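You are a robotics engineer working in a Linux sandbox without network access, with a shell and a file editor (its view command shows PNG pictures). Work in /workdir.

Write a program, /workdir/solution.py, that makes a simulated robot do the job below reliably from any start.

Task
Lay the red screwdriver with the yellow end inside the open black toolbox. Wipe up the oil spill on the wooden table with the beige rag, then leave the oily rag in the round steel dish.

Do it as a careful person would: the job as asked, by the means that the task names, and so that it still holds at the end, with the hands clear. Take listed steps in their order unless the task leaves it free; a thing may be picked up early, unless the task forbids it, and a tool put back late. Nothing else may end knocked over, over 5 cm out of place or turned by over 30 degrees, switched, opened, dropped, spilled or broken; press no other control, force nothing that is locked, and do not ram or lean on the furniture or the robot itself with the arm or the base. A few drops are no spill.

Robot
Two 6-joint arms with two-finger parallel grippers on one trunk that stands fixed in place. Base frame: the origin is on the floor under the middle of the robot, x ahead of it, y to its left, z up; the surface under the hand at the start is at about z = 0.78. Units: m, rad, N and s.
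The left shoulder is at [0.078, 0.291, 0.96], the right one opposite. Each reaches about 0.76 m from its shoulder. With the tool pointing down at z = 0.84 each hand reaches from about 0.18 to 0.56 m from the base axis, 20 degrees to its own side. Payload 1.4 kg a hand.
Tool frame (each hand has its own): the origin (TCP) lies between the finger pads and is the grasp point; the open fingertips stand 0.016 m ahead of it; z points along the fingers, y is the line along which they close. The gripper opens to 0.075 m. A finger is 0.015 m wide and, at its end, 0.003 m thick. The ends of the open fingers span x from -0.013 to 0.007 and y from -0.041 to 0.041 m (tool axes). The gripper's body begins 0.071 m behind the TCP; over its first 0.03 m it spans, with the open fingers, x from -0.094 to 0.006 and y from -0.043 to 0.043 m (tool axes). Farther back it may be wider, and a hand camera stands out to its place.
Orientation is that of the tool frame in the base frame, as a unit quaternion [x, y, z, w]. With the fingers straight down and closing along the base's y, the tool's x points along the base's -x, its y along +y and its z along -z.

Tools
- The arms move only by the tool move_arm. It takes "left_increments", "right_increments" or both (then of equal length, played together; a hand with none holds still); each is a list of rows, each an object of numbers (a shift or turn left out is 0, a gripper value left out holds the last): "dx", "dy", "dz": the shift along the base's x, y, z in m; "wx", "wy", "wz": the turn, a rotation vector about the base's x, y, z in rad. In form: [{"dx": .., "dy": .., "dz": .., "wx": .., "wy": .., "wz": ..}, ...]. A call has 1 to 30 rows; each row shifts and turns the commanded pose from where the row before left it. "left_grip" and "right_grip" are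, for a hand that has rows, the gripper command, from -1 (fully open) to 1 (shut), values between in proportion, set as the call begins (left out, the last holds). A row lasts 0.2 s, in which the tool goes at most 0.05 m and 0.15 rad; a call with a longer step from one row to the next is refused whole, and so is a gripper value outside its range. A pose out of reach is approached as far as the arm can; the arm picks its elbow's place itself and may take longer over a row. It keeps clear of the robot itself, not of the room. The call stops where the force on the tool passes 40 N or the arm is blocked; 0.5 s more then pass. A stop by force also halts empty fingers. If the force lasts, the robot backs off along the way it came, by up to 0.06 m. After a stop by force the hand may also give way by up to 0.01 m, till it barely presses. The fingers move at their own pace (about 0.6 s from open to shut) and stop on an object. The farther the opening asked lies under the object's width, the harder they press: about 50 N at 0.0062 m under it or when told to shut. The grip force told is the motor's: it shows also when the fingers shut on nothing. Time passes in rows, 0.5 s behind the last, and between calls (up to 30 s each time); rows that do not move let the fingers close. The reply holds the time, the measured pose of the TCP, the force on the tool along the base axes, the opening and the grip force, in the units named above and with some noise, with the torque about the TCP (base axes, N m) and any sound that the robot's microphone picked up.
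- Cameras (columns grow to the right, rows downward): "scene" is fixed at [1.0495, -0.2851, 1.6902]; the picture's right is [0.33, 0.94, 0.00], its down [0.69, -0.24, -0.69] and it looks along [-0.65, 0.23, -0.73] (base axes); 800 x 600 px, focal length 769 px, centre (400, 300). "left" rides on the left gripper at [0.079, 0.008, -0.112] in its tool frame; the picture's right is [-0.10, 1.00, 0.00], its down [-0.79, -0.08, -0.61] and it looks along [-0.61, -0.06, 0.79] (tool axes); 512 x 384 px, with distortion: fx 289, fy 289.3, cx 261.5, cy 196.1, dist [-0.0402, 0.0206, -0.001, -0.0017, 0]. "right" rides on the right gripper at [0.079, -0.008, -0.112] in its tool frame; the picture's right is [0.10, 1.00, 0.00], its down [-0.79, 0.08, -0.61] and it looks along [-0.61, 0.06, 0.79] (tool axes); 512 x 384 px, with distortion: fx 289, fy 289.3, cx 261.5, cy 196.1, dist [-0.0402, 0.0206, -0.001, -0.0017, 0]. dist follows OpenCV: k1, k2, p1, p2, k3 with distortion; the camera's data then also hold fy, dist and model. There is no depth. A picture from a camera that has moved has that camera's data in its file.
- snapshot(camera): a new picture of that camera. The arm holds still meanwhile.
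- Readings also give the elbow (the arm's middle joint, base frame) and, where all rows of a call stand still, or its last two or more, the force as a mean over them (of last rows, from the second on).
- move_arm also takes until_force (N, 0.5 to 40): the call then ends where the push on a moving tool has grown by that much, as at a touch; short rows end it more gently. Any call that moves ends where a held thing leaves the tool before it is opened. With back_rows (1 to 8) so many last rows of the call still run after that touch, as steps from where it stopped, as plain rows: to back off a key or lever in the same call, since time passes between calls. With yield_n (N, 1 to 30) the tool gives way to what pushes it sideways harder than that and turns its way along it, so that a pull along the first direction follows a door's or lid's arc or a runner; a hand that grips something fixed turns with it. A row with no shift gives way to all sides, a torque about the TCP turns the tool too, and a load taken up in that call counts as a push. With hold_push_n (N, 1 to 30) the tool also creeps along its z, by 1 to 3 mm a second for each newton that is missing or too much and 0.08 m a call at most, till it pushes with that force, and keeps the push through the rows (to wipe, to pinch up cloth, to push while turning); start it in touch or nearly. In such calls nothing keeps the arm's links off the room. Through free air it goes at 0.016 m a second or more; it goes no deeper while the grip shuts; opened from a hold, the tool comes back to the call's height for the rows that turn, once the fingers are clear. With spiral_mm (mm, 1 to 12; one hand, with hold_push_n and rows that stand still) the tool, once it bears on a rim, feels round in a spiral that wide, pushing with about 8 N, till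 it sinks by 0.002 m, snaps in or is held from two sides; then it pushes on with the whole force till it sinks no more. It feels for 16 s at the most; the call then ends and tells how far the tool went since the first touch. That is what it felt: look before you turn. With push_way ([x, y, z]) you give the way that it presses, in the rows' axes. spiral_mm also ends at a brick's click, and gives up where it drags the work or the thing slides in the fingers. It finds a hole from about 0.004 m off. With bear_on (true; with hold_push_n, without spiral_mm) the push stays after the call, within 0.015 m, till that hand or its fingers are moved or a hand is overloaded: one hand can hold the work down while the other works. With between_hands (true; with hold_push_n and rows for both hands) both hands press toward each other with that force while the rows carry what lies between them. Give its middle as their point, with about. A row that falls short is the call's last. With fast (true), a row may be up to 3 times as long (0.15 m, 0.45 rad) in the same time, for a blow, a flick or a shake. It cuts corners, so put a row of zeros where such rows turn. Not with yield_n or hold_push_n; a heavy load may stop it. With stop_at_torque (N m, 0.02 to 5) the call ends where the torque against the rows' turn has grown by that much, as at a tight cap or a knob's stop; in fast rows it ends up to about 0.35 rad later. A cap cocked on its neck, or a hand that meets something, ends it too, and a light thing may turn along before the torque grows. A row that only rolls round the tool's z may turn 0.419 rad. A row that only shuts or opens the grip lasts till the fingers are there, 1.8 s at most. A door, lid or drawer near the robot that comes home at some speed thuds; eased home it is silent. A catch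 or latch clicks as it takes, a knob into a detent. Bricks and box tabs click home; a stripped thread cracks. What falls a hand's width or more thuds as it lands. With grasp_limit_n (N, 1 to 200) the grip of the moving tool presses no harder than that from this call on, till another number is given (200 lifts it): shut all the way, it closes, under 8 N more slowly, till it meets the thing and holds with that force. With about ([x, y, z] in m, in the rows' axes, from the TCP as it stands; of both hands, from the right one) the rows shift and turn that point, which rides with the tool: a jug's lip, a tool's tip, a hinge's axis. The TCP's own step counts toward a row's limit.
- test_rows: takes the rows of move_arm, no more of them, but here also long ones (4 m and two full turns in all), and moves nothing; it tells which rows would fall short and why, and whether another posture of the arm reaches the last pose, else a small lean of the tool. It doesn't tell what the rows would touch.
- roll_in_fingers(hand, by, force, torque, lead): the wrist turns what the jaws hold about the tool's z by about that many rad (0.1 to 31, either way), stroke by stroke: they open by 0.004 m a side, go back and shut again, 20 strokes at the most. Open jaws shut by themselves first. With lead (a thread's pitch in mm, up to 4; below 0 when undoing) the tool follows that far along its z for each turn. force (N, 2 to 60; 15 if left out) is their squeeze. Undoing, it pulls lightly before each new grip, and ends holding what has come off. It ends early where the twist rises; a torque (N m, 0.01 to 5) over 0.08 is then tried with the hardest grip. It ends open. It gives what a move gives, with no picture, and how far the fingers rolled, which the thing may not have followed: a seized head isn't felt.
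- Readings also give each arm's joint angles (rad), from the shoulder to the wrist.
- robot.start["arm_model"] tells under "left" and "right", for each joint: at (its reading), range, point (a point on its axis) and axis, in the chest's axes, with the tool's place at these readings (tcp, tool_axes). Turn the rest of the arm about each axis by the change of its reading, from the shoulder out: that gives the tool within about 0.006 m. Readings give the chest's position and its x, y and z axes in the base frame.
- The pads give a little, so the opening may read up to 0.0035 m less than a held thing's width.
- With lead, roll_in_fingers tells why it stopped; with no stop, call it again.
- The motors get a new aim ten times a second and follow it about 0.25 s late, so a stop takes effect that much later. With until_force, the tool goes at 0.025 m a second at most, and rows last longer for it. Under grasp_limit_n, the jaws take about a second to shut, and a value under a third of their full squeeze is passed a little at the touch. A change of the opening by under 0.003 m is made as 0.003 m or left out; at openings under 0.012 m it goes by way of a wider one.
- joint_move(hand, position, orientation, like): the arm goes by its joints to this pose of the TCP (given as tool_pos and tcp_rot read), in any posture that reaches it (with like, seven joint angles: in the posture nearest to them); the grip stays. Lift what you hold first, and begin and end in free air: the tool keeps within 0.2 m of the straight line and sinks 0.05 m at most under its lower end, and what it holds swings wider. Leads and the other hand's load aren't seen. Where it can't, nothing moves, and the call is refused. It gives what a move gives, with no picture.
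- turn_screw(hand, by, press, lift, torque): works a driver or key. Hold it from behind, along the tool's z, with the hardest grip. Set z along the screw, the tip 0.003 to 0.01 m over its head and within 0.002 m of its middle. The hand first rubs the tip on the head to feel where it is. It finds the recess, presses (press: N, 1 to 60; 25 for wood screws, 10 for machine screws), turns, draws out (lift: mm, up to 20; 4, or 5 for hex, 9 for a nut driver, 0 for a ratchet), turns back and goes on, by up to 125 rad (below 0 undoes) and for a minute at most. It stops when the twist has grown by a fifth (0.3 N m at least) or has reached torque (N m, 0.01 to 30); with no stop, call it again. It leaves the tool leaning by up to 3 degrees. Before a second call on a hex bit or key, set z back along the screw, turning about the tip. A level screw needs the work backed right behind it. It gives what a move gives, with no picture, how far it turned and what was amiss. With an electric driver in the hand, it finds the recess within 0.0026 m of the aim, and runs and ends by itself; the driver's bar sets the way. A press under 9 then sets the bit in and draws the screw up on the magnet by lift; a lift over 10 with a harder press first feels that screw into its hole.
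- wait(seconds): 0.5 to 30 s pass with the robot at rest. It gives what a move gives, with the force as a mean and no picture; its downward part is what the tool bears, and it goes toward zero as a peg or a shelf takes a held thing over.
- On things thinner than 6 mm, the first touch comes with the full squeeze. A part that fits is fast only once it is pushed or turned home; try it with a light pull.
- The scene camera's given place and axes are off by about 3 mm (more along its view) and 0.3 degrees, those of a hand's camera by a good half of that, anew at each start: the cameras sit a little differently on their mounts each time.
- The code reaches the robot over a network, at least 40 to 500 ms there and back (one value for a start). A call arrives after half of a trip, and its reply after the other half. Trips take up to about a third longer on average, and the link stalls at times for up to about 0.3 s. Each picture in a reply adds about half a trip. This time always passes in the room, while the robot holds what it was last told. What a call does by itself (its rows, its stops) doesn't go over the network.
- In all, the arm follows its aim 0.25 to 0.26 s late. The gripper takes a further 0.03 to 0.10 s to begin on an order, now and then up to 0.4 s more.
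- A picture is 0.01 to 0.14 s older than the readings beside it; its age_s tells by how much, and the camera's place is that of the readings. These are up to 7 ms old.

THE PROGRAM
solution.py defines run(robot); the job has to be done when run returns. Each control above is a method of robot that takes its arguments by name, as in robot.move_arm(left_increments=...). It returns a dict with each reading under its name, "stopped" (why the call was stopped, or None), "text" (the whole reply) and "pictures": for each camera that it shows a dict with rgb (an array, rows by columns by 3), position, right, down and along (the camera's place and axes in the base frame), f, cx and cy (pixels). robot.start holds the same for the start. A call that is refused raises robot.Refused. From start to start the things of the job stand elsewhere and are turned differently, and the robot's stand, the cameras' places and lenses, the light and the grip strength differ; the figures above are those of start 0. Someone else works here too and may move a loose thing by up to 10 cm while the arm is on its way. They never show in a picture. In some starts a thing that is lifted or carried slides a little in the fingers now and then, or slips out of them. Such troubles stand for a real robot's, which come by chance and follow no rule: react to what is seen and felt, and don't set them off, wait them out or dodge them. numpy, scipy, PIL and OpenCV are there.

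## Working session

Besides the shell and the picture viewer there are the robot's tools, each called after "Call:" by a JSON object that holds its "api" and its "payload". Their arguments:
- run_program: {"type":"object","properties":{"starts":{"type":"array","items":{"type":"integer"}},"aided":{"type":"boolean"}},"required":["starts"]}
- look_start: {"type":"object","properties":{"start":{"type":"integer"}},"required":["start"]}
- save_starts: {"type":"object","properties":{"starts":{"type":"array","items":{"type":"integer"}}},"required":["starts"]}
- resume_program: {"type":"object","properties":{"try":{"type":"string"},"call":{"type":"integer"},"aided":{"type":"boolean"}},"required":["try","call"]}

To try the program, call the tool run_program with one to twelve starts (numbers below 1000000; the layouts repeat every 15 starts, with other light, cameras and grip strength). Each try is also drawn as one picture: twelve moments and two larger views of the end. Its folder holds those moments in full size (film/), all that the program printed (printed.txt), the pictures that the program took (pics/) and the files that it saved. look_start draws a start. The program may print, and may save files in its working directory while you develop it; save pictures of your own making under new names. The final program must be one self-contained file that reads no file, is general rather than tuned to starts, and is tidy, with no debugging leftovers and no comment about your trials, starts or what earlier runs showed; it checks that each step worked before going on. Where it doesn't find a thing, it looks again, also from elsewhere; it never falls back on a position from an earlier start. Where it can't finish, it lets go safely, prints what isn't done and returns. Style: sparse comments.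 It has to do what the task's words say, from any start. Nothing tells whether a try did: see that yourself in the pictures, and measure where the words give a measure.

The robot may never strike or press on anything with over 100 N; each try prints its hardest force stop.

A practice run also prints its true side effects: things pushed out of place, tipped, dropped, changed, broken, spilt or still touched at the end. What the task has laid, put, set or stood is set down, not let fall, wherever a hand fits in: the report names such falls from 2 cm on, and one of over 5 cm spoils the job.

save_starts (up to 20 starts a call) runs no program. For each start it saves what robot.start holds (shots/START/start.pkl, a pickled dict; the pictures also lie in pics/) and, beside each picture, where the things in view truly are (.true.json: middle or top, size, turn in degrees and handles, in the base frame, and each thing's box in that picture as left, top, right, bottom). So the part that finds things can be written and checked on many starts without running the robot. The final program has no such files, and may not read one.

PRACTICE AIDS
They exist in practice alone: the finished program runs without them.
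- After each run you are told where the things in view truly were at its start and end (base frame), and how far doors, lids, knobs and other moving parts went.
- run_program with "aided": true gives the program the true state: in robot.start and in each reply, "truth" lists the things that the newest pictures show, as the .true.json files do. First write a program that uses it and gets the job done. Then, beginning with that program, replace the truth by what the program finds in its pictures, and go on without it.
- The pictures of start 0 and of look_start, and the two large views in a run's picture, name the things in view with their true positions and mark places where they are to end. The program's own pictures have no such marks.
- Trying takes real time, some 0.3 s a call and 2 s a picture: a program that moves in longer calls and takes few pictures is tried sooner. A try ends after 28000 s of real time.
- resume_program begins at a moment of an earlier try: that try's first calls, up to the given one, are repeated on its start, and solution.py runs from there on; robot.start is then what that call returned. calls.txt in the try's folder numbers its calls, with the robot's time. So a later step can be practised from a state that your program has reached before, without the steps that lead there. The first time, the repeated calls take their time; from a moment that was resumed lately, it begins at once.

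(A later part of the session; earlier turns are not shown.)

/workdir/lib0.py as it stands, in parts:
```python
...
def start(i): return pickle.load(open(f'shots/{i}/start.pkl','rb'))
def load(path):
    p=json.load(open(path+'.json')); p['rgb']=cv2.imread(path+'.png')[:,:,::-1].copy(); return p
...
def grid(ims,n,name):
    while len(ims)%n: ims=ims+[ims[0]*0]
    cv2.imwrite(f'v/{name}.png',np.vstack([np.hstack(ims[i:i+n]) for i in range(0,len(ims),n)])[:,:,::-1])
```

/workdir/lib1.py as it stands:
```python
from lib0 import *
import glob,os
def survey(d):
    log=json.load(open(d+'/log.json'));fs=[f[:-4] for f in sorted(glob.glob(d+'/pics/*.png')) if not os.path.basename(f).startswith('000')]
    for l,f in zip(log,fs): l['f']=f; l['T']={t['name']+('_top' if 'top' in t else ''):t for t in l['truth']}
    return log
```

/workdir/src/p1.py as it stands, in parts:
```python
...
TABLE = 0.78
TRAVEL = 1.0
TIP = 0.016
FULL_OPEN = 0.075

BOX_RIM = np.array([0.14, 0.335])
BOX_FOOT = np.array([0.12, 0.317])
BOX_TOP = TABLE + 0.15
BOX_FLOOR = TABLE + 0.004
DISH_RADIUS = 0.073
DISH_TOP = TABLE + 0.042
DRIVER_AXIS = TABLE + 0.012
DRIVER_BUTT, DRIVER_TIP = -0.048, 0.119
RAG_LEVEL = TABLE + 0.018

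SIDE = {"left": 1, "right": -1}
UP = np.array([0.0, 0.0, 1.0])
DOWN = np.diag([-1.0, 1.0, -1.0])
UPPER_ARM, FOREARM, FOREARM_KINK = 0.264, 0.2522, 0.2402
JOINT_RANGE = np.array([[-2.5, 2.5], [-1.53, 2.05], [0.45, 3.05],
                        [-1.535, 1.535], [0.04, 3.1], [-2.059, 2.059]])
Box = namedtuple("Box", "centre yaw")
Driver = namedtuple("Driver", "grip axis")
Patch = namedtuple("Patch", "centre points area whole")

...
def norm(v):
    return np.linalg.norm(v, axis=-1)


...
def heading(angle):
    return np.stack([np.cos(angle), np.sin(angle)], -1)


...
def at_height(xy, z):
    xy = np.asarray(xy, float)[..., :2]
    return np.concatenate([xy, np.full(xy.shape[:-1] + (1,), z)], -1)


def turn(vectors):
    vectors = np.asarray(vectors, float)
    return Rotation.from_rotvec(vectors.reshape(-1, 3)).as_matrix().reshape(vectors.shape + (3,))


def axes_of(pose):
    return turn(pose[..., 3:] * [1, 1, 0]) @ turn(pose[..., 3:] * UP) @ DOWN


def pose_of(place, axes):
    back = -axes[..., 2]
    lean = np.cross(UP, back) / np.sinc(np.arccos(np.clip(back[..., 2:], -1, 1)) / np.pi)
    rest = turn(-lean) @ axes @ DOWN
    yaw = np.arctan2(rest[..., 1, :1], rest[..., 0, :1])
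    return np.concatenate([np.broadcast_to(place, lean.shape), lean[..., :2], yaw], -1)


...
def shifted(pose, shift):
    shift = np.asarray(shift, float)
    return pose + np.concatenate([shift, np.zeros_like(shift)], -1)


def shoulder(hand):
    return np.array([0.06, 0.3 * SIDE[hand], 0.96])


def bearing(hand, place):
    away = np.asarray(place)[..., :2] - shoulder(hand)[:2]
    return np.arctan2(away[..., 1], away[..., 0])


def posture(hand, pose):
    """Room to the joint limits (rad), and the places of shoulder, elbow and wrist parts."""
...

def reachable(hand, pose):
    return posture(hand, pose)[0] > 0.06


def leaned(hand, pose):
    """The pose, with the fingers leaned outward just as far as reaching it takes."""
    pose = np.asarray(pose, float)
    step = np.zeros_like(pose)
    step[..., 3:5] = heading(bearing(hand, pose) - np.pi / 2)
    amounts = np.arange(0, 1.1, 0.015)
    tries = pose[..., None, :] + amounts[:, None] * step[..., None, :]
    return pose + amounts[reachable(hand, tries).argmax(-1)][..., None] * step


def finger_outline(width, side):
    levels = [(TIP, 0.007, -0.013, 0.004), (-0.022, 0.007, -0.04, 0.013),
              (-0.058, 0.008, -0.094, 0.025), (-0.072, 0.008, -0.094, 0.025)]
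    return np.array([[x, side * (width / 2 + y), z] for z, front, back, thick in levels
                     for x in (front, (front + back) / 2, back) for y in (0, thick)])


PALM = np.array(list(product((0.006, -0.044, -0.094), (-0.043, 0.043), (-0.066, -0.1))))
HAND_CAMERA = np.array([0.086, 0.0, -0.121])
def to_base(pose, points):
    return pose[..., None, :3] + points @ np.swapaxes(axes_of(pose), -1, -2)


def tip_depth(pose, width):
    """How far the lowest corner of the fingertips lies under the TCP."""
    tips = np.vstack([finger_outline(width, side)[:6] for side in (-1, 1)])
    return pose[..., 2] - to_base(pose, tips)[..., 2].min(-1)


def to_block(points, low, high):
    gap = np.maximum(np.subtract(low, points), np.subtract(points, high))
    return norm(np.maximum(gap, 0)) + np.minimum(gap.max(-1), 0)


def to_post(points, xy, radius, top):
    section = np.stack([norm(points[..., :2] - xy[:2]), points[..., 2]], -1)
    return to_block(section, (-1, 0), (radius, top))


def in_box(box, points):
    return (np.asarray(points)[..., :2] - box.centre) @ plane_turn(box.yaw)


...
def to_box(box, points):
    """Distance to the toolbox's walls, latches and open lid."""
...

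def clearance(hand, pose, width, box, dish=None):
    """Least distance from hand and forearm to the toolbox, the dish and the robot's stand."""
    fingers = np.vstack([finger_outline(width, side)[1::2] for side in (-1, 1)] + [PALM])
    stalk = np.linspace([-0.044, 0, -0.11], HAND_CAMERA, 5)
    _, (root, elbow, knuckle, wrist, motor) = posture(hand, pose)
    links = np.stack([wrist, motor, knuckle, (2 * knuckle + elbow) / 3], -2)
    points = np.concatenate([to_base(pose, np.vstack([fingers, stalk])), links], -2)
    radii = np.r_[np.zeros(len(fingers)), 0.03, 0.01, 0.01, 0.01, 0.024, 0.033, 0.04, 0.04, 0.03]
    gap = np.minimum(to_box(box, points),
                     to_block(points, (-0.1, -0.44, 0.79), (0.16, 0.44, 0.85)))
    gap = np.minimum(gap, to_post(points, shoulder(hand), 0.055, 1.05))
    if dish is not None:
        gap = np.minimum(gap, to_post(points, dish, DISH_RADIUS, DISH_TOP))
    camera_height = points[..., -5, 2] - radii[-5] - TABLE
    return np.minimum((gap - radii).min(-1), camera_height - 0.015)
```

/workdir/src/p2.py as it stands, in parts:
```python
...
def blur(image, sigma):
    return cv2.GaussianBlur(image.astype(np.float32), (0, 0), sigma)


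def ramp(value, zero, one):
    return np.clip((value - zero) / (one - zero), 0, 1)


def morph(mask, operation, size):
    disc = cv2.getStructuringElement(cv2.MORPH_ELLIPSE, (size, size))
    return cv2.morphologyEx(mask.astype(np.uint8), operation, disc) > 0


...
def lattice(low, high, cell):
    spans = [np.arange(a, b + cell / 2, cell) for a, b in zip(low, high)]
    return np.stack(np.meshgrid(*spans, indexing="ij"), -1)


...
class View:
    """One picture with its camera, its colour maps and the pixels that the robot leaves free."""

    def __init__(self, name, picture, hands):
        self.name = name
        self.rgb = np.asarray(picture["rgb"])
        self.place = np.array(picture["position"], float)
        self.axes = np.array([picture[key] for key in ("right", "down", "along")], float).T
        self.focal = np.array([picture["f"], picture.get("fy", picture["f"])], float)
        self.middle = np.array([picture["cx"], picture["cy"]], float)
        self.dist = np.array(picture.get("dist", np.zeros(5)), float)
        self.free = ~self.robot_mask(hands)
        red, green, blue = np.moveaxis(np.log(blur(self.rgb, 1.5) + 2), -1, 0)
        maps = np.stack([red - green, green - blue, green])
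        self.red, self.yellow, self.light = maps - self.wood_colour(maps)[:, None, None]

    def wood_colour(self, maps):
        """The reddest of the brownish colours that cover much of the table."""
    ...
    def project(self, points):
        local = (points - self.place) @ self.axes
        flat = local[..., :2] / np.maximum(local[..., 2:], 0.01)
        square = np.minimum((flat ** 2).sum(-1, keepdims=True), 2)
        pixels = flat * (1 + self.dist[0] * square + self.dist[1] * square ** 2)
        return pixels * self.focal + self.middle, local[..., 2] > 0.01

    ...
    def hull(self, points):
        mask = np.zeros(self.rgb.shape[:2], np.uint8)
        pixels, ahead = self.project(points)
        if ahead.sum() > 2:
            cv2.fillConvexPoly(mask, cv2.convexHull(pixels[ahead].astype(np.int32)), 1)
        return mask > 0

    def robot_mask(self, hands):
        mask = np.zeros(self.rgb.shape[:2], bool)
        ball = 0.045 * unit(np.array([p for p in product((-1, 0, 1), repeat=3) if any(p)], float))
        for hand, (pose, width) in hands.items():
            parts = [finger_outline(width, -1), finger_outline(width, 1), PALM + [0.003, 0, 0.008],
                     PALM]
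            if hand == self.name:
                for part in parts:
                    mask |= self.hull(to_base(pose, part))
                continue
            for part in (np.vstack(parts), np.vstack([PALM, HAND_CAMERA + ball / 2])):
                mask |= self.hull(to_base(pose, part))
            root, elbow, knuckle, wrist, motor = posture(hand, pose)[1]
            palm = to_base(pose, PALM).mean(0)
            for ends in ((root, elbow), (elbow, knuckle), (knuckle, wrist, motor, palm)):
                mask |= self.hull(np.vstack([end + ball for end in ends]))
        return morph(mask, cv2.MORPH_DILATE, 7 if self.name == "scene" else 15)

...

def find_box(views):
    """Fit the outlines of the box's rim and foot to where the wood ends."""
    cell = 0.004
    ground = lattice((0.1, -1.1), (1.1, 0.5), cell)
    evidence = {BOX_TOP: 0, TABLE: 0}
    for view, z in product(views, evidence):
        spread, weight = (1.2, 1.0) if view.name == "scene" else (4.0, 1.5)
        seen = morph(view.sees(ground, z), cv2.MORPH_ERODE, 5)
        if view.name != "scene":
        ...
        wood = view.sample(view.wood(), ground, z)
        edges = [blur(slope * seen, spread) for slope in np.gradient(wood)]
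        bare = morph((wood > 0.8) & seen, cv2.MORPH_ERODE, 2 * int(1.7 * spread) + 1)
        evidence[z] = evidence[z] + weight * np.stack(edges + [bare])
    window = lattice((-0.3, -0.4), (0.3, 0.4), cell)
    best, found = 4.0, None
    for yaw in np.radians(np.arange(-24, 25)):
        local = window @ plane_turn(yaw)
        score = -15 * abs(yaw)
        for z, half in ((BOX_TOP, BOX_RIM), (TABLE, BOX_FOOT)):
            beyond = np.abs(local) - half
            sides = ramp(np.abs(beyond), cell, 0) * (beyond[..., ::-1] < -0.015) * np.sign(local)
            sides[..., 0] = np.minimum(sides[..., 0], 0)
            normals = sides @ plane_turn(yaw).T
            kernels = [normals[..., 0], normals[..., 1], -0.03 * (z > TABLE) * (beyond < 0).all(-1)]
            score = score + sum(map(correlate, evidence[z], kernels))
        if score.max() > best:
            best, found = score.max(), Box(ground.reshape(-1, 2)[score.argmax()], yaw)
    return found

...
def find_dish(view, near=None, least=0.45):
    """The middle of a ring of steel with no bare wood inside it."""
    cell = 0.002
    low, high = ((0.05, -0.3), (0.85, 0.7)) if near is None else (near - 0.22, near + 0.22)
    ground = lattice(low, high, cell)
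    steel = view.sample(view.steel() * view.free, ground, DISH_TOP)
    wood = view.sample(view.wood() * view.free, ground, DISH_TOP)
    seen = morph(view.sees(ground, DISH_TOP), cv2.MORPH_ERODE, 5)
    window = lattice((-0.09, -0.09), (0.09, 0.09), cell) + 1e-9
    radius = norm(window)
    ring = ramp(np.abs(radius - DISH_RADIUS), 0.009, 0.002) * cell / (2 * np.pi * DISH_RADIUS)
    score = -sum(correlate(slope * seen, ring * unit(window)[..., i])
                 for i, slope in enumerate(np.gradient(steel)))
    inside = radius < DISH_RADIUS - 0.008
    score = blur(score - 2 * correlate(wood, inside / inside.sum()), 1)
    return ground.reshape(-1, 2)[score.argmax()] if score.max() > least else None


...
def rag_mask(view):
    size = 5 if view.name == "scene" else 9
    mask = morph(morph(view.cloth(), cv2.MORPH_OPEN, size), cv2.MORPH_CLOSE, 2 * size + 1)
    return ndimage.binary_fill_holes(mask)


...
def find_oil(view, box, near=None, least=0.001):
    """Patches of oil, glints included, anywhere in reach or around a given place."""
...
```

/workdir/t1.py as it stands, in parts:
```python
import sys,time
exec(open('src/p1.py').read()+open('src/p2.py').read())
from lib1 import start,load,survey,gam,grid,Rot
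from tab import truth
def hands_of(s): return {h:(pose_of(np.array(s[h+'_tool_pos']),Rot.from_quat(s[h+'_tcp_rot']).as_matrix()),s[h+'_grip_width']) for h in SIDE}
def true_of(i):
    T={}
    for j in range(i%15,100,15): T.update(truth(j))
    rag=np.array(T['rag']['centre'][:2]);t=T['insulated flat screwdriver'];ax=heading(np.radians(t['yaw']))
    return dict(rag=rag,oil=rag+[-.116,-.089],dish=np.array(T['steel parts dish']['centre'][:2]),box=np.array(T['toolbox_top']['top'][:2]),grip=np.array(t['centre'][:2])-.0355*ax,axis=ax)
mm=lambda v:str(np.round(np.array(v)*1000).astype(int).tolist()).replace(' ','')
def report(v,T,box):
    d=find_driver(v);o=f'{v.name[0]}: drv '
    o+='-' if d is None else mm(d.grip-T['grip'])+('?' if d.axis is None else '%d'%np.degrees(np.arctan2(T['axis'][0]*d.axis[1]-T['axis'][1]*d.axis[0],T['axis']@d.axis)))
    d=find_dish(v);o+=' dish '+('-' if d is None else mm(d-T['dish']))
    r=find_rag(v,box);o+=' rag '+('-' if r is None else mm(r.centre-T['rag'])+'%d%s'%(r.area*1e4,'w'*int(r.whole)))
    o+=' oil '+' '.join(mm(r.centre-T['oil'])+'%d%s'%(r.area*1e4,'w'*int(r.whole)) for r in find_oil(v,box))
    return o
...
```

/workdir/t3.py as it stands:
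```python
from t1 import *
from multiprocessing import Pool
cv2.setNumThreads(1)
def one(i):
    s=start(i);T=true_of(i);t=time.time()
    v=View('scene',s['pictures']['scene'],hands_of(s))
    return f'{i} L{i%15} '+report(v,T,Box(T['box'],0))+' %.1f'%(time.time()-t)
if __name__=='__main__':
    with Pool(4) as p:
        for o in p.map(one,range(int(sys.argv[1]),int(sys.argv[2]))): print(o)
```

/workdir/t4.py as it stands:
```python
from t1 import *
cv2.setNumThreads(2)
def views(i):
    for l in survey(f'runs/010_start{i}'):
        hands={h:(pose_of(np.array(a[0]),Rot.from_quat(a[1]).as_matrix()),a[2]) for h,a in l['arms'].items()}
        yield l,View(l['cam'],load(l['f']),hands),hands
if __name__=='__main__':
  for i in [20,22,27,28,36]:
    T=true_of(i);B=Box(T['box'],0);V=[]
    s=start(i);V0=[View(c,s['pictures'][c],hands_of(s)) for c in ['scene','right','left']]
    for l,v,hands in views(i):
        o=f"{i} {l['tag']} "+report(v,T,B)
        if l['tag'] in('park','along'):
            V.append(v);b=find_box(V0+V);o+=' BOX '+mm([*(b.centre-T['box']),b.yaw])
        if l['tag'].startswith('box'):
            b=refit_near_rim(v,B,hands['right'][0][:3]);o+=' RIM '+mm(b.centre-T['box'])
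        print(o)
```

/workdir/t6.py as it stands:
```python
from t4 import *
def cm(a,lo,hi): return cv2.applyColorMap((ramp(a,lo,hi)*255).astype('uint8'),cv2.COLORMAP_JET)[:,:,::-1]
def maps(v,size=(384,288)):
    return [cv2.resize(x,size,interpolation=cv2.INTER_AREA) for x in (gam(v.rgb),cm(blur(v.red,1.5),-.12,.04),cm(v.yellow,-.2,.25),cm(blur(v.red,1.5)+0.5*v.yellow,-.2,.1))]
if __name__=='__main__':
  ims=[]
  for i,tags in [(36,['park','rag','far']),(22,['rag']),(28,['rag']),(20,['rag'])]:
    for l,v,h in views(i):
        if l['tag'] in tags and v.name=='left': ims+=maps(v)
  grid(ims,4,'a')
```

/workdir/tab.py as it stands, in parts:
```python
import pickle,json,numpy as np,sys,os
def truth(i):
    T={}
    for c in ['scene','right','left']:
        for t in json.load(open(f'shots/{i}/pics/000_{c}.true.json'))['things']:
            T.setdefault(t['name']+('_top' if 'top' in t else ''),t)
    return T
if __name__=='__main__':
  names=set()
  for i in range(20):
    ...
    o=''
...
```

```bash
cd /workdir && cat > t7.py <<'EOF'
from t4 import *
for i in [20,22,28,36]:
    o={}
    for l,v,h in views(i):
        r,g,b=np.log(blur(v.rgb,1.5)+2)[0,0];c=np.array([r-g-v.red[0,0],g-b-v.yellow[0,0],g-v.light[0,0]])
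        s=f"{l['tag']} {np.round(c,3).tolist()}"
        if v.name!='scene':
            p=np.log(v.rgb[350:380,200:320].reshape(-1,3).mean(0)+2);s+=str(np.round([p[0]-p[1],p[1]-p[2],p[1]],2).tolist())
        o.setdefault(v.name,[]).append(s)
    for k in o: print(i,k,' | '.join(o[k]))
EOF
python3 t7.py; cat t1.out
```

```text
20 scene park [0.07800000160932541, 0.3330000042915344, 4.414999961853027] | rag [0.07800000160932541, 0.33500000834465027, 4.4079999923706055]
20 right park [0.11100000143051147, 0.33899998664855957, 4.550000190734863][0.01, 0.08, 4.03] | along [0.1080000028014183, 0.3319999873638153, 4.489999771118164][-0.05, 0.14, 3.19] | sd [0.11100000143051147, 0.33899998664855957, 4.610000133514404][0.01, 0.08, 4.11] | box+ [0.10700000077486038, 0.32199999690055847, 4.6519999504089355][-0.0, 0.09, 3.81] | box0 [0.10599999874830246, 0.32600000500679016, 4.254000186920166][0.0, 0.08, 4.01] | box- [0.1080000028014183, 0.3319999873638153, 4.677999973297119][0.01, 0.08, 4.0]
20 left park [0.16599999368190765, 0.37599998712539673, 4.23199987411499][0.06, 0.12, 3.57] | far [0.16500000655651093, 0.3700000047683716, 4.420000076293945][0.06, 0.12, 3.5] | dish [0.16699999570846558, 0.37400001287460327, 4.340000152587891][0.06, 0.12, 3.6] | oil [0.16500000655651093, 0.3700000047683716, 4.395999908447266][0.06, 0.14, 3.24] | rag [0.16200000047683716, 0.3700000047683716, 4.381999969482422][0.02, 0.21, 2.44]
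22 scene park [0.07599999755620956, 0.26899999380111694, 4.560999870300293] | rag [0.07599999755620956, 0.26899999380111694, 4.557000160217285]
22 right park [0.08900000154972076, 0.27799999713897705, 4.7170000076293945][-0.01, 0.03, 4.19] | along [0.09000000357627869, 0.28600001335144043, 4.48799991607666][-0.06, 0.08, 3.33] | sd [0.09200000017881393, 0.289000004529953, 4.695000171661377][-0.01, 0.02, 4.29] | box+ [0.08900000154972076, 0.289000004529953, 4.201000213623047][-0.01, 0.03, 4.14] | box0 [0.09099999815225601, 0.27300000190734863, 4.7820000648498535][-0.01, 0.03, 4.3] | box- [0.0860000029206276, 0.2800000011920929, 4.855999946594238][-0.0, 0.03, 4.17]
22 left park [0.10000000149011612, 0.26899999380111694, 4.5370001792907715][-0.09, 0.07, 2.35] | far [0.0989999994635582, 0.26899999380111694, 4.552999973297119][-0.09, 0.07, 2.35] | dish [0.09799999743700027, 0.26499998569488525, 4.6529998779296875][-0.08, 0.07, 2.53] | oil [0.09799999743700027, 0.26499998569488525, 4.620999813079834][-0.08, 0.07, 2.46] | rag [0.0949999988079071, 0.26100000739097595, 4.618000030517578][-0.08, 0.07, 2.62]
28 scene park [0.12099999934434891, 0.3149999976158142, 4.632999897003174] | rag [0.12099999934434891, 0.31700000166893005, 4.61899995803833]
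28 right park [0.12600000202655792, 0.33799999952316284, 4.714000225067139][0.02, 0.08, 4.24] | along [0.125, 0.33799999952316284, 4.5970001220703125][-0.02, 0.15, 3.3] | sd [0.12600000202655792, 0.33799999952316284, 4.685999870300293][0.0, 0.11, 3.57] | box+ [0.12200000137090683, 0.3240000009536743, 4.671000003814697][-0.01, 0.13, 3.4] | box0 [-0.029999999329447746, 0.17299999296665192, 4.113999843597412][0.02, 0.09, 4.08] | box- [0.12099999934434891, 0.33500000834465027, 4.635000228881836][0.02, 0.08, 4.07]
28 left park [0.0860000029206276, 0.30000001192092896, 4.554999828338623][-0.03, 0.04, 3.9] | far [0.08699999749660492, 0.3009999990463257, 4.568999767303467][-0.03, 0.04, 3.83] | dish [0.08699999749660492, 0.29899999499320984, 4.6020002365112305][-0.04, 0.05, 3.64] | oil [0.08299999684095383, 0.296999990940094, 4.574999809265137][-0.02, 0.05, 3.92] | rag [0.0820000022649765, 0.2919999957084656, 4.671000003814697][-0.02, 0.09, 3.66]
36 scene park [0.14300000667572021, 0.35100001096725464, 4.4019999504089355] | rag [0.14300000667572021, 0.34599998593330383, 4.480000019073486]
36 right park [0.08500000089406967, 0.3019999861717224, 4.513999938964844][-0.02, 0.04, 4.06] | along [0.08100000023841858, 0.28999999165534973, 4.534999847412109][-0.05, 0.07, 3.53] | sd [0.08500000089406967, 0.29899999499320984, 4.610000133514404][-0.02, 0.04, 4.16] | box+ [0.0820000022649765, 0.28299999237060547, 4.626999855041504][-0.08, 0.09, 3.15] | box0 [0.08100000023841858, 0.2849999964237213, 4.511000156402588][-0.07, 0.1, 3.27] | box- [0.08399999886751175, 0.2930000126361847, 4.625][-0.04, 0.06, 3.37]
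36 left park [0.11400000005960464, 0.2980000078678131, 4.275000095367432][0.01, 0.03, 3.79] | far [0.11299999803304672, 0.29499998688697815, 4.449999809265137][0.0, 0.03, 3.83] | dish [0.11500000208616257, 0.29600000381469727, 4.360000133514404][0.01, 0.03, 3.77] | oil [0.10999999940395355, 0.2879999876022339, 4.406000137329102][0.01, 0.03, 3.97] | rag [0.10899999737739563, 0.289000004529953, 4.311999797821045][0.01, 0.03, 3.85]
```

```bash
cd /workdir && cat t1.out; grep -h -i -m3 "fall short\|would" runs/0*/printed.txt | cut -c1-600 | head -8; python3 - <<'EOF'
from lib0 import *
for i in range(15):
    s=start(i);print(i,s['left_tool_pos'],s['left_tcp_rot'],s['right_tool_pos'],s['right_tcp_rot'],s['left_grip_width'])
print([k for k in s])
EOF
cat src/x3.py
```

```text
18 [-2,14,0] 1.77435302734375
38 [-18,118,0] 1.6760344505310059
43 [-2,60,0] 1.622361421585083
50 [14,62,0] 1.6346299648284912
68 [2,18,0] 1.6016039848327637
91 [2,-22,0] 1.6635081768035889
95 [10,14,0] 1.5777246952056885
[-0.0004  0.0016 -0.0002] [0.0053 0.0158 0.0017]
{'stopped': None, 'text': 'left hand would fall short: row 1, 2, 3, 4 (row 1: joint 4 at its end (1 is at the shoulder); short by 0.05 m and 0.0 rad; no clear posture reaches the last pose from here)', 'left hand would fall short': 'row 1, 2, 3, 4 (row 1: joint 4 at its end (1 is at the shoulder); short by 0.05 m and 0.0 rad; no clear posture reaches the last pose from here)', 'truth': [{'name': 'insulated flat screwdriver', 'centre': [0.287, -0.15, 0.792], 'size': [0.167, 0.027, 0.023], 'yaw': 51.0, 'tilt': 0, 'foot_top_z': [0.78, 0.803]}, {'name': 'toolbox', 'top': [0.53, -0.44, 0.784], 'siz
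1.3 right p [ 0.2409 -0.3123  0.8741] err [-0.0191 -0.0323 -0.1259] F [0.4, 0.5, -1.0] w 0.0 39.2 {'right_grip': 1} None ["right hand out of reach, approached as far as the arm can: row 1 (row 1: the arm would meet the robot's body; short by 0.019 m and 0.105 rad)"]
2.6 left p [0.2404 0.3132 0.8737] err [-0.0196  0.0732 -0.1263] F [1.1, -0.8, 0.7] w 0.0 39.6 {'left_grip': 1} None ["left hand out of reach, approached as far as the arm can: row 1 (row 1: the arm would meet the robot's body; short by 0.021 m and 0.105 rad)"]
24.1 left p [0.2404 0.3132 0.8737] err [-0.1596  0.0932 -0.0963] F [0.0, -0.9, 1.2] w 0.0 39.1 {} None ["left hand out of reach, approached as far as the arm can: row 1 (row 1: the arm would meet the robot's body; short by 0.031 m and 0.105 rad)"]
1.5 right p [ 0.2494 -0.3131  0.8806] err [-0.0106 -0.0331 -0.1194] F [0.6, -0.5, 0.5] w 0.0 40.0 {'right_grip': 1} None ["right hand out of reach, approached as far as the arm can: row 1 (row 1: the arm would meet the robot's body; short by 0.018 m and 0.105 rad)"]
2.8 left p [0.2424 0.3126 0.8765] err [-0.0176  0.0726 -0.1235] F [0.0, 0.4, 0.6] w 0.0 40.2 {'left_grip': 1} None ["left hand out of reach, approached as far as the arm can: row 1 (row 1: the arm would meet the robot's body; short by 0.019 m and 0.105 rad)"]
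32.0 left p [0.2424 0.3127 0.8765] err [-0.1576  0.0927 -0.0935] F [0.5, 0.5, -1.3] w 0.0 39.8 {} None ["left hand out of reach, approached as far as the arm can: row 1 (row 1: the arm would meet the robot's body; short by 0.029 m and 0.105 rad)"]
0 [0.2982, 0.1472, 0.983] [-0.001, 1.0, -0.002, -0.002] [0.3077, -0.128, 0.9826] [-0.004, 1.0, -0.002, 0.0] 0.075
1 [0.2898, 0.1663, 0.9829] [0.002, 1.0, 0.001, 0.003] [0.3281, -0.0628, 0.9832] [-0.003, 1.0, 0.001, 0.003] 0.075
2 [0.3173, 0.2335, 0.9832] [0.001, 1.0, -0.004, 0.0] [0.3185, -0.101, 0.9835] [-0.001, 1.0, 0.001, 0.004] 0.075
3 [0.3172, 0.2362, 0.9826] [-0.001, 1.0, 0.001, 0.002] [0.2611, -0.0788, 0.9825] [-0.001, 1.0, -0.004, -0.001] 0.075
4 [0.2626, 0.0782, 0.9825] [0.001, 1.0, 0.003, 0.004] [0.2964, -0.1547, 0.983] [-0.002, 1.0, -0.002, 0.003] 0.075
5 [0.2883, 0.1687, 0.9827] [0.001, 1.0, 0.003, 0.002] [0.2647, -0.0698, 0.9834] [-0.001, 1.0, 0.003, 0.003] 0.0751
6 [0.3053, 0.1341, 0.9828] [0.0, 1.0, -0.002, 0.0] [0.2889, -0.1665, 0.9833] [0.001, 1.0, 0.005, 0.002] 0.0749
7 [0.24, 0.3131, 0.8734] [0.126, 0.934, 0.052, 0.33] [0.2407, -0.312, 0.8736] [-0.123, 0.934, -0.044, 0.333] 0.0749
8 [0.2967, 0.1462, 0.9838] [0.002, 1.0, -0.001, -0.004] [0.3023, -0.1432, 1.0036] [-0.002, 1.0, -0.003, 0.002] 0.075
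9 [0.3293, 0.2172, 0.9826] [-0.001, 1.0, -0.002, 0.001] [0.2675, -0.048, 0.983] [-0.003, 1.0, 0.004, -0.002] 0.0749
10 [0.3024, 0.2551, 0.9823] [-0.002, 1.0, 0.003, 0.002] [0.2689, -0.0511, 0.9829] [-0.002, 1.0, 0.001, 0.003] 0.075
11 [0.2555, 0.0926, 1.0241] [0.002, 1.0, -0.002, -0.003] [0.3356, -0.2064, 0.9826] [0.001, 1.0, 0.002, -0.003] 0.075
12 [0.2422, 0.3129, 0.876] [0.125, 0.933, 0.052, 0.334] [0.2495, -0.3131, 0.8805] [-0.13, 0.928, -0.049, 0.346] 0.075
13 [0.3288, 0.2175, 0.9829] [0.0, 1.0, 0.0, 0.0] [0.2813, -0.4369, 1.0039] [0.002, 1.0, -0.007, -0.001] 0.075
14 [0.3001, 0.1432, 0.9831] [0.001, 1.0, -0.003, -0.001] [0.2636, -0.0669, 1.0029] [-0.002, 1.0, -0.004, -0.002] 0.0749
['stopped', 'text', 't', 'left_tool_pos', 'left_tcp_rot', 'left_wrist_force', 'left_torque', 'left_grip_width', 'left_finger_force', 'left_joint angles', 'left_elbow', 'right_tool_pos', 'right_tcp_rot', 'right_wrist_force', 'right_torque', 'right_grip_width', 'right_finger_force', 'right_joint angles', 'right_elbow', 'chest position', 'chest axes', 'pictures', 'arm_model']
def run(robot):
    def snap(*cs):
        for c in cs:
            r=robot.snapshot(camera=c)
        for t in r['truth']:
            if t['name'] in('rag',): print('   ',t['centre'],[(round(float(np.hypot(*(np.array(c)-dish)[:2])),3),c[2]) for c in t['corners']],t['top_z'])
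    dish=np.array([0.341,0.198,0])
    L=Arm(robot,'left');h='left'
    R=lean(h,dish+[0.05,0,0.95])
    L.go(dish+[0.05,0,0.945],R)
    P=[]
    for i in range(1,31):
        t=i/30;r=0.055*min(1,(1-t)/0.4);a=t*2*np.pi*3
        P.append((dish+[r*np.cos(a),r*np.sin(a),0.945-0.11*t],R))
    L.play(P[:15]);snap('scene')
    L.play(P[15:]);snap('left','scene')
    L.go(dish+[0,0,0.82],R,step=0.008)
    L.hold(3,grip=-.2)
    L.go(dish+[-0.03,0,0.95],R,step=0.03);snap('left','scene')
```

```bash
cd /workdir && python3 - <<'EOF'
from tab import *
T={}
for j in range(0,100,15): T.update(truth(j))
r=np.array(T['rag']['centre'])
print(r)
for n,t in T.items():
    c=np.array(t.get('centre',t.get('top')))
    if np.linalg.norm((c-r)[:2])<0.5: print(n,np.round(c-r,3)[:2],t.get('size'),t.get('yaw'),t.get('foot_top_z'))
b=np.array(T['toolbox_top']['top'])
print()
for n,t in T.items():
    c=np.array(t.get('centre',t.get('top')))
    if (np.abs((c-b)[:2])<[.14,.34]).all(): print(n,np.round(c-b,3)[:2],t.get('size'),t.get('yaw'),t.get('foot_top_z'))
for i in range(15):
    T={}
    for j in range(i,100,15): T.update(truth(j))
    t=T['insulated flat screwdriver']
    print(i,'box',T['toolbox_top']['top'][:2],'sd',t['centre'][:2],t['yaw'],'dish',T['steel parts dish']['centre'][:2],'rag',T['rag']['centre'][:2])
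EOF
```

```text
[0.621 0.144 0.793]
insulated flat screwdriver [-0.334 -0.294] [0.167, 0.027, 0.023] 51.0 [0.78, 0.803]
rag [0. 0.] None None None
parts dish_top [-0.347 -0.039] [0.094, 0.094] 152.0 None
front-end toolbox latch [-0.241 -0.379] None None None
steel parts dish [-0.347 -0.039] [0.15, 0.146, 0.042] 152.0 [0.78, 0.822]
small adjustable wrench jaw [-0.16  -0.313] None None None
small adjustable wrench worm [-0.164 -0.331] None None None
small adjustable wrench [-0.169 -0.393] [0.205, 0.053, 0.011] 90.0 [0.782, 0.797]
large ratchet [-0.131 -0.378] [0.212, 0.035, 0.033] -90.0 [0.778, 0.819]
short extension bar [-0.091 -0.359] [0.075, 0.017, 0.017] -90.0 [0.781, 0.803]
teal flat screwdriver [-0.065 -0.408] [0.237, 0.022, 0.019] -97.0 [0.777, 0.806]
large ratchet lever [-0.118 -0.463] None None None
brown cross-head screwdriver [-0.031 -0.409] [0.24, 0.021, 0.019] -90.0 [0.783, 0.81]
small ratchet [ 0.003 -0.387] [0.162, 0.026, 0.025] -90.0 [0.78, 0.81]
drill box [ 0.101 -0.366] [0.106, 0.045, 0.017] 117.0 [0.833, 0.859]
8 mm chrome socket [ 0.09  -0.323] [0.017, 0.015, 0.028] 92.0 [0.793, 0.821]
11 mm chrome socket [ 0.088 -0.26 ] [0.02, 0.017, 0.028] 92.0 [0.793, 0.821]
10 mm chrome socket [ 0.089 -0.281] [0.018, 0.016, 0.028] 92.0 [0.793, 0.821]
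12 mm chrome socket [ 0.088 -0.239] [0.021, 0.018, 0.028] 92.0 [0.793, 0.821]

toolbox_top [0. 0.] [0.224, 0.61] -180.0 None
small adjustable wrench jaw [-0.069  0.271] None None None
small adjustable wrench worm [-0.073  0.253] None None None
small adjustable wrench [-0.078  0.191] [0.205, 0.053, 0.011] 90.0 [0.782, 0.797]
large ratchet [-0.04   0.206] [0.212, 0.035, 0.033] -90.0 [0.778, 0.819]
short extension bar [0.    0.225] [0.075, 0.017, 0.017] -90.0 [0.781, 0.803]
teal flat screwdriver [0.026 0.176] [0.237, 0.022, 0.019] -97.0 [0.777, 0.806]
large ratchet lever [-0.027  0.121] None None None
brown cross-head screwdriver [0.06  0.175] [0.24, 0.021, 0.019] -90.0 [0.783, 0.81]
small ratchet [0.094 0.197] [0.162, 0.026, 0.025] -90.0 [0.78, 0.81]
toolbox [-0.004  0.   ] [0.289, 0.67, 0.15] -180.0 [0.78, 0.93]
large adjustable wrench [-0.012 -0.04 ] [0.385, 0.099, 0.021] -94.0 [0.781, 0.807]
0 box [0.53, -0.44] sd [0.287, -0.15] 51.0 dish [0.274, 0.105] rag [0.621, 0.144]
1 box [0.53, -0.29] sd [0.272, -0.192] -146.0 dish [0.368, 0.306] rag [0.621, 0.294]
2 box [0.53, -0.34] sd [0.27, -0.011] -4.0 dish [0.326, 0.124] rag [0.621, 0.244]
3 box [0.53, -0.29] sd [0.304, -0.152] -102.0 dish [0.282, 0.18] rag [0.621, 0.294]
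4 box [0.53, -0.34] sd [0.334, -0.306] 102.0 dish [0.341, 0.198] rag [0.621, 0.244]
5 box [0.53, -0.29] sd [0.235, -0.237] 84.0 dish [0.349, 0.19] rag [0.621, 0.294]
6 box [0.53, -0.44] sd [0.283, -0.231] 163.0 dish [0.305, 0.172] rag [0.621, 0.144]
7 box [0.48, -0.29] sd [0.22, -0.158] 146.0 dish [0.234, 0.189] rag [0.571, 0.293]
8 box [0.53, -0.39] sd [0.29, -0.219] -82.0 dish [0.263, 0.077] rag [0.621, 0.194]
9 box [0.58, -0.29] sd [0.342, -0.194] -142.0 dish [0.391, 0.253] rag [0.671, 0.293]
10 box [0.53, -0.34] sd [0.244, -0.023] -137.0 dish [0.328, 0.171] rag [0.621, 0.244]
11 box [0.53, -0.39] sd [0.316, -0.248] 66.0 dish [0.32, 0.071] rag [0.621, 0.193]
12 box [0.48, -0.29] sd [0.184, 0.014] -107.0 dish [0.234, 0.235] rag [0.571, 0.293]
13 box [0.63, -0.34] sd [0.39, -0.181] -102.0 dish [0.422, 0.244] rag [0.721, 0.243]
14 box [0.58, -0.34] sd [0.337, -0.172] 151.0 dish [0.373, 0.199] rag [0.671, 0.243]
```

```bash
cd /workdir && python3 - <<'EOF'
s=open('src/p1.py').read()
s=s.replace('''TRAVEL = 1.0
TIP = 0.016
FULL_OPEN = 0.075
''','''TRAVEL = 1.0
CARRY = 0.975
HOVER = 0.065
PRESS = 0.005
TIP = 0.016
FULL_OPEN = 0.075
''')
s=s.replace('''DISH_TOP = TABLE + 0.042
''','''DISH_TOP = TABLE + 0.042
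DISH_FLOOR = TABLE + 0.014
''')
s=s.replace('''DRIVER_BUTT, DRIVER_TIP = -0.048, 0.119
''','''DRIVER_SPAN = np.linspace(-0.04, 0.11, 6)
DRIVER_OPENING = 0.05
''')
s=s.replace('''Driver = namedtuple("Driver", "grip axis")
''','''Dish = namedtuple("Dish", "centre")
Driver = namedtuple("Driver", "centre axis")
''')
s=s.replace('''DOWN = np.diag([-1.0, 1.0, -1.0])
''','''DOWN = np.diag([-1.0, 1.0, -1.0])
NO_LOAD = np.zeros((0, 3))
''')
old=s[s.index('def reachable'):s.index('def finger_outline')]
s=s.replace(old,'''def reachable(hand, pose):
    return (posture(hand, pose)[0] > 0.06) & (np.abs(pose[..., 5] - bearing(hand, pose)) < 2.6)


def leaned(hand, pose):
    """The pose, with the fingers leaned outward just as far as reaching it takes."""
    step = np.zeros_like(pose)
    step[..., 3:5] = heading(bearing(hand, pose) - np.pi / 2)
    amounts = np.arange(0, 1.1, 0.02)
    room = posture(hand, pose[..., None, :] + amounts[:, None] * step[..., None, :])[0]
    return pose + amounts[np.minimum(room, 0.061).argmax(-1)][..., None] * step


''')
old=s[s.index('def tip_depth'):s.index('def to_block')]
s=s.replace(old,'''def grounded(pose, width, level):
    """The pose slid along the fingers till their lowest corner presses lightly on the level."""
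    tips = np.vstack([finger_outline(width, side)[:6] for side in (-1, 1)])
    height = to_base(pose, tips)[..., 2].min(-1, keepdims=True) - level
    along = axes_of(pose)[..., 2]
    return shifted(pose, -along * height / along[..., 2:] - PRESS * UP)


''')
old=s[s.index('def to_post'):s.index('def in_box')]
s=s.replace(old,'''def to_ring(points, xy, inner, outer, top):
    section = np.stack([norm(points[..., :2] - xy[:2]), points[..., 2]], -1)
    return to_block(section, (inner, 0), (outer, top))


''')
old=s[s.index('def clearance'):]
s=s.replace(old,'''def clearance(hand, pose, width, load, box, dish):
    """Least distance from hand, load and forearm to the robot's stand, the box and the dish."""
    fingers = np.vstack([finger_outline(width, side)[1::2] for side in (-1, 1)] + [PALM])
    stalk = np.linspace([-0.044, 0, -0.11], HAND_CAMERA, 5)
    _, (_, elbow, knuckle, wrist, motor) = posture(hand, pose)
    links = np.stack([wrist, motor, knuckle, (2 * knuckle + elbow) / 3], -2)
    points = np.concatenate([to_base(pose, np.vstack([fingers, load, stalk])), links], -2)
    radii = np.r_[np.zeros(len(fingers)), np.full(len(load), 0.008),
                  0.03, 0.01, 0.01, 0.01, 0.024, 0.033, 0.04, 0.04, 0.03]
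    gaps = [to_block(points, (-0.1, -0.44, 0.825), (0.16, 0.44, 0.85)),
            to_ring(points, shoulder(hand), -1, 0.05, 1.3)]
    if box is not None:
        gaps.append(to_box(box, points))
    if dish is not None:
        gaps.append(to_ring(points, dish.centre, 0.06, DISH_RADIUS, DISH_TOP))
    camera_height = points[..., -5, 2] - radii[-5] - TABLE
    return np.minimum((np.min(gaps, 0) - radii).min(-1), camera_height - 0.005)
''')
open('src/p1.py','w').write(s)

s=open('src/p2.py').read()
s=s.replace('''    def __init__(self, name, picture, hands):''','''    def __init__(self, name, picture, hands, wood_colours):''')
s=s.replace('''        self.red, self.yellow, self.light = maps - self.wood_colour(maps)[:, None, None]
''','''        wood_colours.append(self.wood_colour(maps))
        self.red, self.yellow, self.light = maps - np.median(wood_colours, 0)[:, None, None]
''')
s=s.replace('''        for hand, (pose, width) in hands.items():
            parts = [finger_outline(width, -1), finger_outline(width, 1), PALM + [0.003, 0, 0.008],
                     PALM]
''','''        for hand, (pose, width, load) in hands.items():
            parts = [finger_outline(width, -1), finger_outline(width, 1), PALM + [0.002, 0, 0.003]]
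            mask |= self.hull(to_base(pose, (load[:, None] + 0.35 * ball).reshape(-1, 3)))
''')
s=s.replace("return ground.reshape(-1, 2)[score.argmax()] if score.max() > least else None","return Dish(ground.reshape(-1, 2)[score.argmax()]) if score.max() > least else None")
s=s.replace("def find_box(views):","def find_box(views, before=None):")
s=s.replace('''        score = -15 * abs(yaw)
''','''        score = -15 * abs(yaw)
        if before is not None:
            score = -40 * abs(yaw - before.yaw) - 60 * norm(ground - before.centre)
''')
open('src/p2.py','w').write(s)
EOF
cat > src/p3.py <<'EOF'


# Motion. The joints are soft, so a touch is made by aiming a little beyond the surface.

class Trouble(Exception):
    """A step went wrong and may be tried again."""


def spaced(path, stride):
    """The path, cut into steps that one row can take."""
    steps = np.diff(path, axis=0)
    effort = np.maximum(norm(steps[:, :3]) / stride, norm(steps[:, 3:]) / 0.115) + 1e-9
    rows = np.r_[0, np.cumsum(effort)]
    marks = np.linspace(0, rows[-1], int(rows[-1]) + 2)
    return np.stack([np.interp(marks, rows, column) for column in path.T], -1)


def aimed(hand, targets, focus, swerves):
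    """Poses, with their costs, that bring a point of the tool frame onto one of the targets."""
    index, lean, swerve = np.array(list(product(range(len(targets)), np.arange(-0.3, 0.8, 0.04),
                                                swerves))).T
    targets = np.asarray(targets)[index.astype(int)]
    out = bearing(hand, targets)
    poses = np.column_stack([targets, lean[:, None] * heading(out - np.pi / 2), out + swerve])
    return shifted(poses, -axes_of(poses) @ focus), 3 * np.abs(lean) + np.abs(swerve)


def astride(centres, alongs, pitches):
    """Poses, with their costs, whose fingers close across a level rod at one of the centres."""
    centre, along, pitch, roll = map(np.array, zip(*product(centres, alongs, pitches,
                                                            np.linspace(-0.42, 0.42, 13))))
    along = at_height(along, 0)
    across = np.cross(along, UP)
    plumb = np.stack([along, across, np.broadcast_to(-UP, along.shape)], -1)
    axes = turn(roll[:, None] * along) @ turn(pitch[:, None] * across) @ plumb
    return pose_of(at_height(centre, DRIVER_AXIS), axes), 5 * pitch ** 2 + 12 * roll ** 2


class Hand:
    def __init__(self, rig, name):
        self.rig, self.name = rig, name
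        self.aim = self.pose
        self.load = NO_LOAD
        self.chosen = self.taken_at = None
        self.shunned = []

    @property
    def pose(self):
        state = self.rig.state
        axes = Rotation.from_quat(state[f"{self.name}_tcp_rot"]).as_matrix()
        return pose_of(np.array(state[f"{self.name}_tool_pos"]), axes)

    @property
    def width(self):
        return self.rig.state[f"{self.name}_grip_width"]

    def gap(self, poses, width, load):
        return clearance(self.name, poses, width, load, self.rig.box, self.rig.dish)

    def play(self, path, width=None):
        axes = axes_of(path)
        turns = Rotation.from_matrix(axes[1:] @ np.swapaxes(axes[:-1], 1, 2)).as_rotvec()
        steps = np.hstack([np.diff(path[:, :3], axis=0), turns]).tolist()
        order = {f"{self.name}_increments":
                 [dict(zip(("dx", "dy", "dz", "wx", "wy", "wz"), step)) for step in steps]}
        if width is not None:
            order[f"{self.name}_grip"] = float(np.clip(1 - 2 * width / FULL_OPEN, -1, 1))
        reply = self.rig.state = self.rig.robot.move_arm(**order)
        if reply["stopped"] or "out of reach" in reply["text"]:
            self.aim = self.pose
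            raise Trouble(f"the {self.name} arm stopped: {reply['stopped'] or 'out of reach'}")
        self.aim = path[-1]

    def follow(self, poses, stride=0.035, width=None):
        path = spaced(np.vstack([self.aim, poses]), stride)
        for first in range(0, len(path) - 1, 30):
            self.play(path[first:first + 31], width)

    def grip(self, width):
        self.play(np.tile(self.aim, (5, 1)), width)

    def above(self, pose, height=HOVER):
        return leaned(self.name, shifted(pose, height * UP))

    def choose(self, poses, cost, width, load=NO_LOAD):
        """The cheapest pose that the arm reaches, and can come down to, with room around it."""
        for pose in self.shunned:
            cost = cost + 3 * ramp(norm((poses - pose) * [10, 10, 10, 1, 1, 1]), 0.4, 0)
        cost = np.where(reachable(self.name, poses), cost, np.inf)
        cost = cost + 8 * ramp(self.gap(poses, width, load), 0.035, -0.02) ** 2 * 4
        order = np.argsort(cost)[:150]
        poses, cost, above = poses[order], cost[order], self.above(poses[order])
        gap = self.gap(above, width, load)
        cost = cost + 16 * ramp(gap, 0.035, -0.02) ** 2 + 20 * ~reachable(self.name, above)
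        cost[np.minimum(gap, self.gap(poses, width, load)) < 0] = np.inf
        if np.isinf(cost.min()):
            raise Trouble(f"the {self.name} hand has no room there")
        self.chosen = poses[cost.argmin()]
        return self.chosen

    def eased(self, corners, width):
        """The way through the corners, bent away from what stands near, and the room it lacks."""
        nominal = spaced(np.array(corners), 0.012)
        count = np.arange(len(nominal))
        taper = ramp(np.minimum(count, count[::-1]), 0, 3)[:, None]
        first, last = self.gap(nominal[[0, -1]], width, self.load)
        wanted = np.minimum(0.035, np.minimum(first + 0.003 * count, last + 0.003 * count[::-1]))
        probes = 0.006 * np.vstack([np.eye(3), -np.eye(3)])
        shift = np.zeros((len(nominal), 3))
        for _ in range(20):
            path = leaned(self.name, shifted(nominal, shift))
            lack = np.maximum(wanted - self.gap(path, width, self.load), 0)
            if lack.max() < 0.003:
                break
            gaps = self.gap(shifted(path[:, None], probes), width, self.load)
            push = lack[:, None] * (gaps[:, :3] - gaps[:, 3:]) / 0.012
            shift = np.clip(shift + taper * ndimage.gaussian_filter1d(push, 1.5, 0), -0.06, 0.06)
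        return path, lack.max()

    def travel(self, goal, width=None):
        """Rise off the table and go to the goal, directly or else over everything."""
        if self.aim[2] < TABLE + HOVER:
            self.follow(self.above(self.aim), 0.02)
        goal = leaned(self.name, goal)
        widest = max(self.width, width or 0)
        ways = [self.eased([self.aim, goal], widest)]
        for height in (TRAVEL - 0.02, TRAVEL + 0.03):
            if ways[-1][1] > 0.005:
                tops = [shifted(end, (height - end[2]) * UP) for end in (self.aim, goal)]
                ways.append(self.eased([self.aim, *tops, goal], widest))
        path, lack = min(ways, key=lambda way: way[1])
        if lack > 0.025:
            raise Trouble(f"the {self.name} hand has no free way")
        self.follow(path, width=width)
        if norm(self.pose[:3] - goal[:3]) > 0.015:
            self.aim = self.pose
            self.follow(goal)

    def unfold(self):
        """Slide the hand out from against the robot's own body."""
        if self.gap(self.aim, self.width, NO_LOAD) < 0.01:
            poses = shifted(self.aim, lattice((0, -0.04, 0), (0.06, 0.04, 0.04), 0.02))
            poses = poses.reshape(-1, 6)
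            self.follow(poses[self.gap(poses, self.width, NO_LOAD).argmax()], 0.02)

    def viewpoint(self, place, distance):
        """A pose from which the hand's camera has a free line of sight to the place."""
        sight = HAND_CAMERA + np.linspace(0.1, 1, 10)[:, None] * distance * [-0.39, 0, 0.92]
        poses, cost = aimed(self.name, [at_height(place, RAG_LEVEL)], sight[-1],
                            np.linspace(-1.8, 1.8, 13))
        return self.choose(poses, cost, FULL_OPEN, sight[:-2])

    def take(self, pose, least, most):
        """Shut the fingers and check that something of the right thickness is between them."""
        self.grip(0)
        if not least < self.width < most:
            self.release()
            raise Trouble(f"the {self.name} hand missed its hold")
        self.taken_at = pose

    def holds(self, least):
        if self.width < least:
            self.load, self.taken_at = NO_LOAD, None
        return self.taken_at is not None

    def release(self):
        self.load, self.taken_at = NO_LOAD, None
        self.grip(max(self.width + 0.014, 0.04))


class Rig:
    """The robot, its latest readings and the things that its arms keep clear of."""

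    def __init__(self, robot):
        self.robot, self.state = robot, robot.start
        self.box = self.dish = None
        self.wood_colours = {camera: [] for camera in ("scene", *SIDE)}
        self.left, self.right = Hand(self, "left"), Hand(self, "right")

    def view(self, camera, reply):
        hands = {hand.name: (hand.pose, hand.width, hand.load) for hand in (self.left, self.right)}
        return View(camera, reply["pictures"][camera], hands, self.wood_colours[camera])

    def look(self, camera):
        return self.view(camera, self.robot.snapshot(camera=camera))
EOF
python3 - <<'EOF'
import json,glob
for f in sorted(glob.glob('/workdir/runs/011_start4/pics/*.png'))+sorted(glob.glob('/workdir/runs/005_start4/pics/*.png')): print(f[14:],end=' ')
print(open('/workdir/runs/011_start4/pics/041_left.json').read())
EOF
```

```text
011_start4/pics/034_scene.png 011_start4/pics/036_left.png 011_start4/pics/037_scene.png 011_start4/pics/041_left.png 011_start4/pics/042_scene.png 005_start4/pics/000_left.png 005_start4/pics/000_right.png 005_start4/pics/000_scene.png 005_start4/pics/005_left.png 005_start4/pics/007_left.png 005_start4/pics/010_left.png 005_start4/pics/011_scene.png 005_start4/pics/013_left.png 005_start4/pics/014_scene.png 005_start4/pics/016_left.png 005_start4/pics/017_scene.png 005_start4/pics/019_left.png 005_start4/pics/020_scene.png 005_start4/pics/023_left.png 005_start4/pics/024_scene.png 005_start4/pics/026_left.png 005_start4/pics/027_scene.png 005_start4/pics/029_left.png 005_start4/pics/030_scene.png 005_start4/pics/032_left.png 005_start4/pics/033_scene.png 005_start4/pics/036_left.png 005_start4/pics/037_right.png 005_start4/pics/038_scene.png {"position": [0.2354, 0.2297, 1.0578], "right": [0.3868, 0.9221, -0.0014], "down": [0.734,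 -0.307, 0.6057], "along": [0.5582, -0.2354, -0.7956], "f": 289.0, "cx": 261.5, "cy": 196.1, "fy": 289.3, "dist": [-0.0402, 0.0206, -0.001, -0.0017, 0], "model": "radial", "age_s": 0.027}
```

```bash
cd /workdir && python3 - <<'EOF'
s=open('t1.py').read()
s=s.replace("s[h+'_grip_width']) for h in SIDE}","s[h+'_grip_width'],NO_LOAD) for h in SIDE}").replace("d.grip","d.centre").replace("mm(d-T['dish'])","mm(d.centre-T['dish'])").replace("hands_of(s)) for c","hands_of(s),[]) for c")
open('t1.py','w').write(s)
s=open('t3.py').read().replace("hands_of(s))","hands_of(s),[])");open('t3.py','w').write(s)
s=open('t4.py').read().replace("a[2]) for h","a[2],NO_LOAD) for h").replace("load(l['f']),hands)","load(l['f']),hands,C.setdefault(l['cam'],[]))").replace("def views(i):\n","def views(i):\n    C={}\n").replace("hands_of(s)) for c","hands_of(s),[]) for c");open('t4.py','w').write(s)
EOF
cat > t8.py <<'EOF'
from t4 import *
from t6 import cm
MOUNT={'left':([0.079,0.008,-0.112],[[-0.10,1,0],[-0.79,-0.08,-0.61],[-0.61,-0.06,0.79]]),'right':([0.079,-0.008,-0.112],[[0.10,1,0],[-0.79,0.08,-0.61],[-0.61,0.06,0.79]])}
def view_of(f,w,C):
    p=load(f);n=f.split('_')[-1];hands={}
    if n!='scene':
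        R=np.array([p['right'],p['down'],p['along']]).T@np.array(MOUNT[n][1]);R=Rot.from_matrix(R).as_matrix()
        hands={n:(pose_of(np.array(p['position'])-R@MOUNT[n][0],R),w,NO_LOAD)}
    return View(n,p,hands,C.setdefault(n,[]))
def dots(v,a,P,z,col):
    px,ok=v.project(at_height(P,z));px=px[ok].astype(int);h,w=a.shape[:2]
    px=px[(px>=0).all(1)&(px<[w,h]).all(1)];a[px[:,1],px[:,0]]=col
def overlay(v,B,near=None):
    a=gam(v.rgb).copy();a[morph(v.free,cv2.MORPH_GRADIENT,3)]=255,0,255;a[morph(rag_mask(v),cv2.MORPH_GRADIENT,3)]=0,255,0
    d=find_dish(v,least=.2)
    if d is not None: dots(v,a,d.centre+DISH_RADIUS*heading(np.arange(0,6.3,.005)),DISH_TOP,(0,255,255))
    for o in find_oil(v,B,near,5e-5 if near is not None else .001): dots(v,a,o.points,TABLE,(255,0,0))
    return a
if __name__=='__main__':
    T=true_of(4);B=Box(T['box'],0);C={};ims=[]
    for f,w in [('005_start4/pics/000_left',.075),('005_start4/pics/005_left',.075),('005_start4/pics/000_scene',0),('005_start4/pics/000_right',.075)]: view_of('runs/'+f,w,C)
    for f,w in [('005_start4/pics/016_left',.007),('005_start4/pics/019_left',.007),('005_start4/pics/036_left',.007),('005_start4/pics/037_right',.075),('005_start4/pics/038_scene',0),('011_start4/pics/036_left',.007),('011_start4/pics/041_left',.045),('011_start4/pics/042_scene',0),('005_start4/pics/026_left',.007)]:
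        v=view_of('runs/'+f,w,C);print(f,report(v,T,B),[(mm(o.centre-T['oil']),round(o.area*1e4,1)) for o in find_oil(v,B,T['oil'],5e-5)])
        ims.append(cv2.resize(overlay(v,B,T['oil']),(512,384),interpolation=cv2.INTER_AREA))
    grid(ims,3,'a')
EOF
python3 t8.py
```

```text
005_start4/pics/016_left l: drv - dish - rag [-119,-86]123 oil  []
005_start4/pics/019_left l: drv - dish - rag [-124,-82]103 oil  []
005_start4/pics/036_left l: drv - dish - rag [-275,-43]195 oil  []
005_start4/pics/037_right r: drv [0,-17]-1 dish - rag [-188,-78]54 oil  [('[-1,33]', np.float64(5.6))]
005_start4/pics/038_scene s: drv [-16,43]? dish - rag [-282,-68]214w oil  [('[-8,28]', np.float64(7.6))]
011_start4/pics/036_left l: drv - dish - rag [-285,-36]153 oil  []
011_start4/pics/041_left l: drv - dish - rag [-280,-43]174 oil  []
011_start4/pics/042_scene s: drv [-16,43]? dish - rag [-289,-60]163w oil  [('[-8,28]', np.float64(7.5))]
005_start4/pics/026_left l: drv - dish - rag [-11,-4]354 oil  [('[-18,34]', np.float64(3.5))]
```

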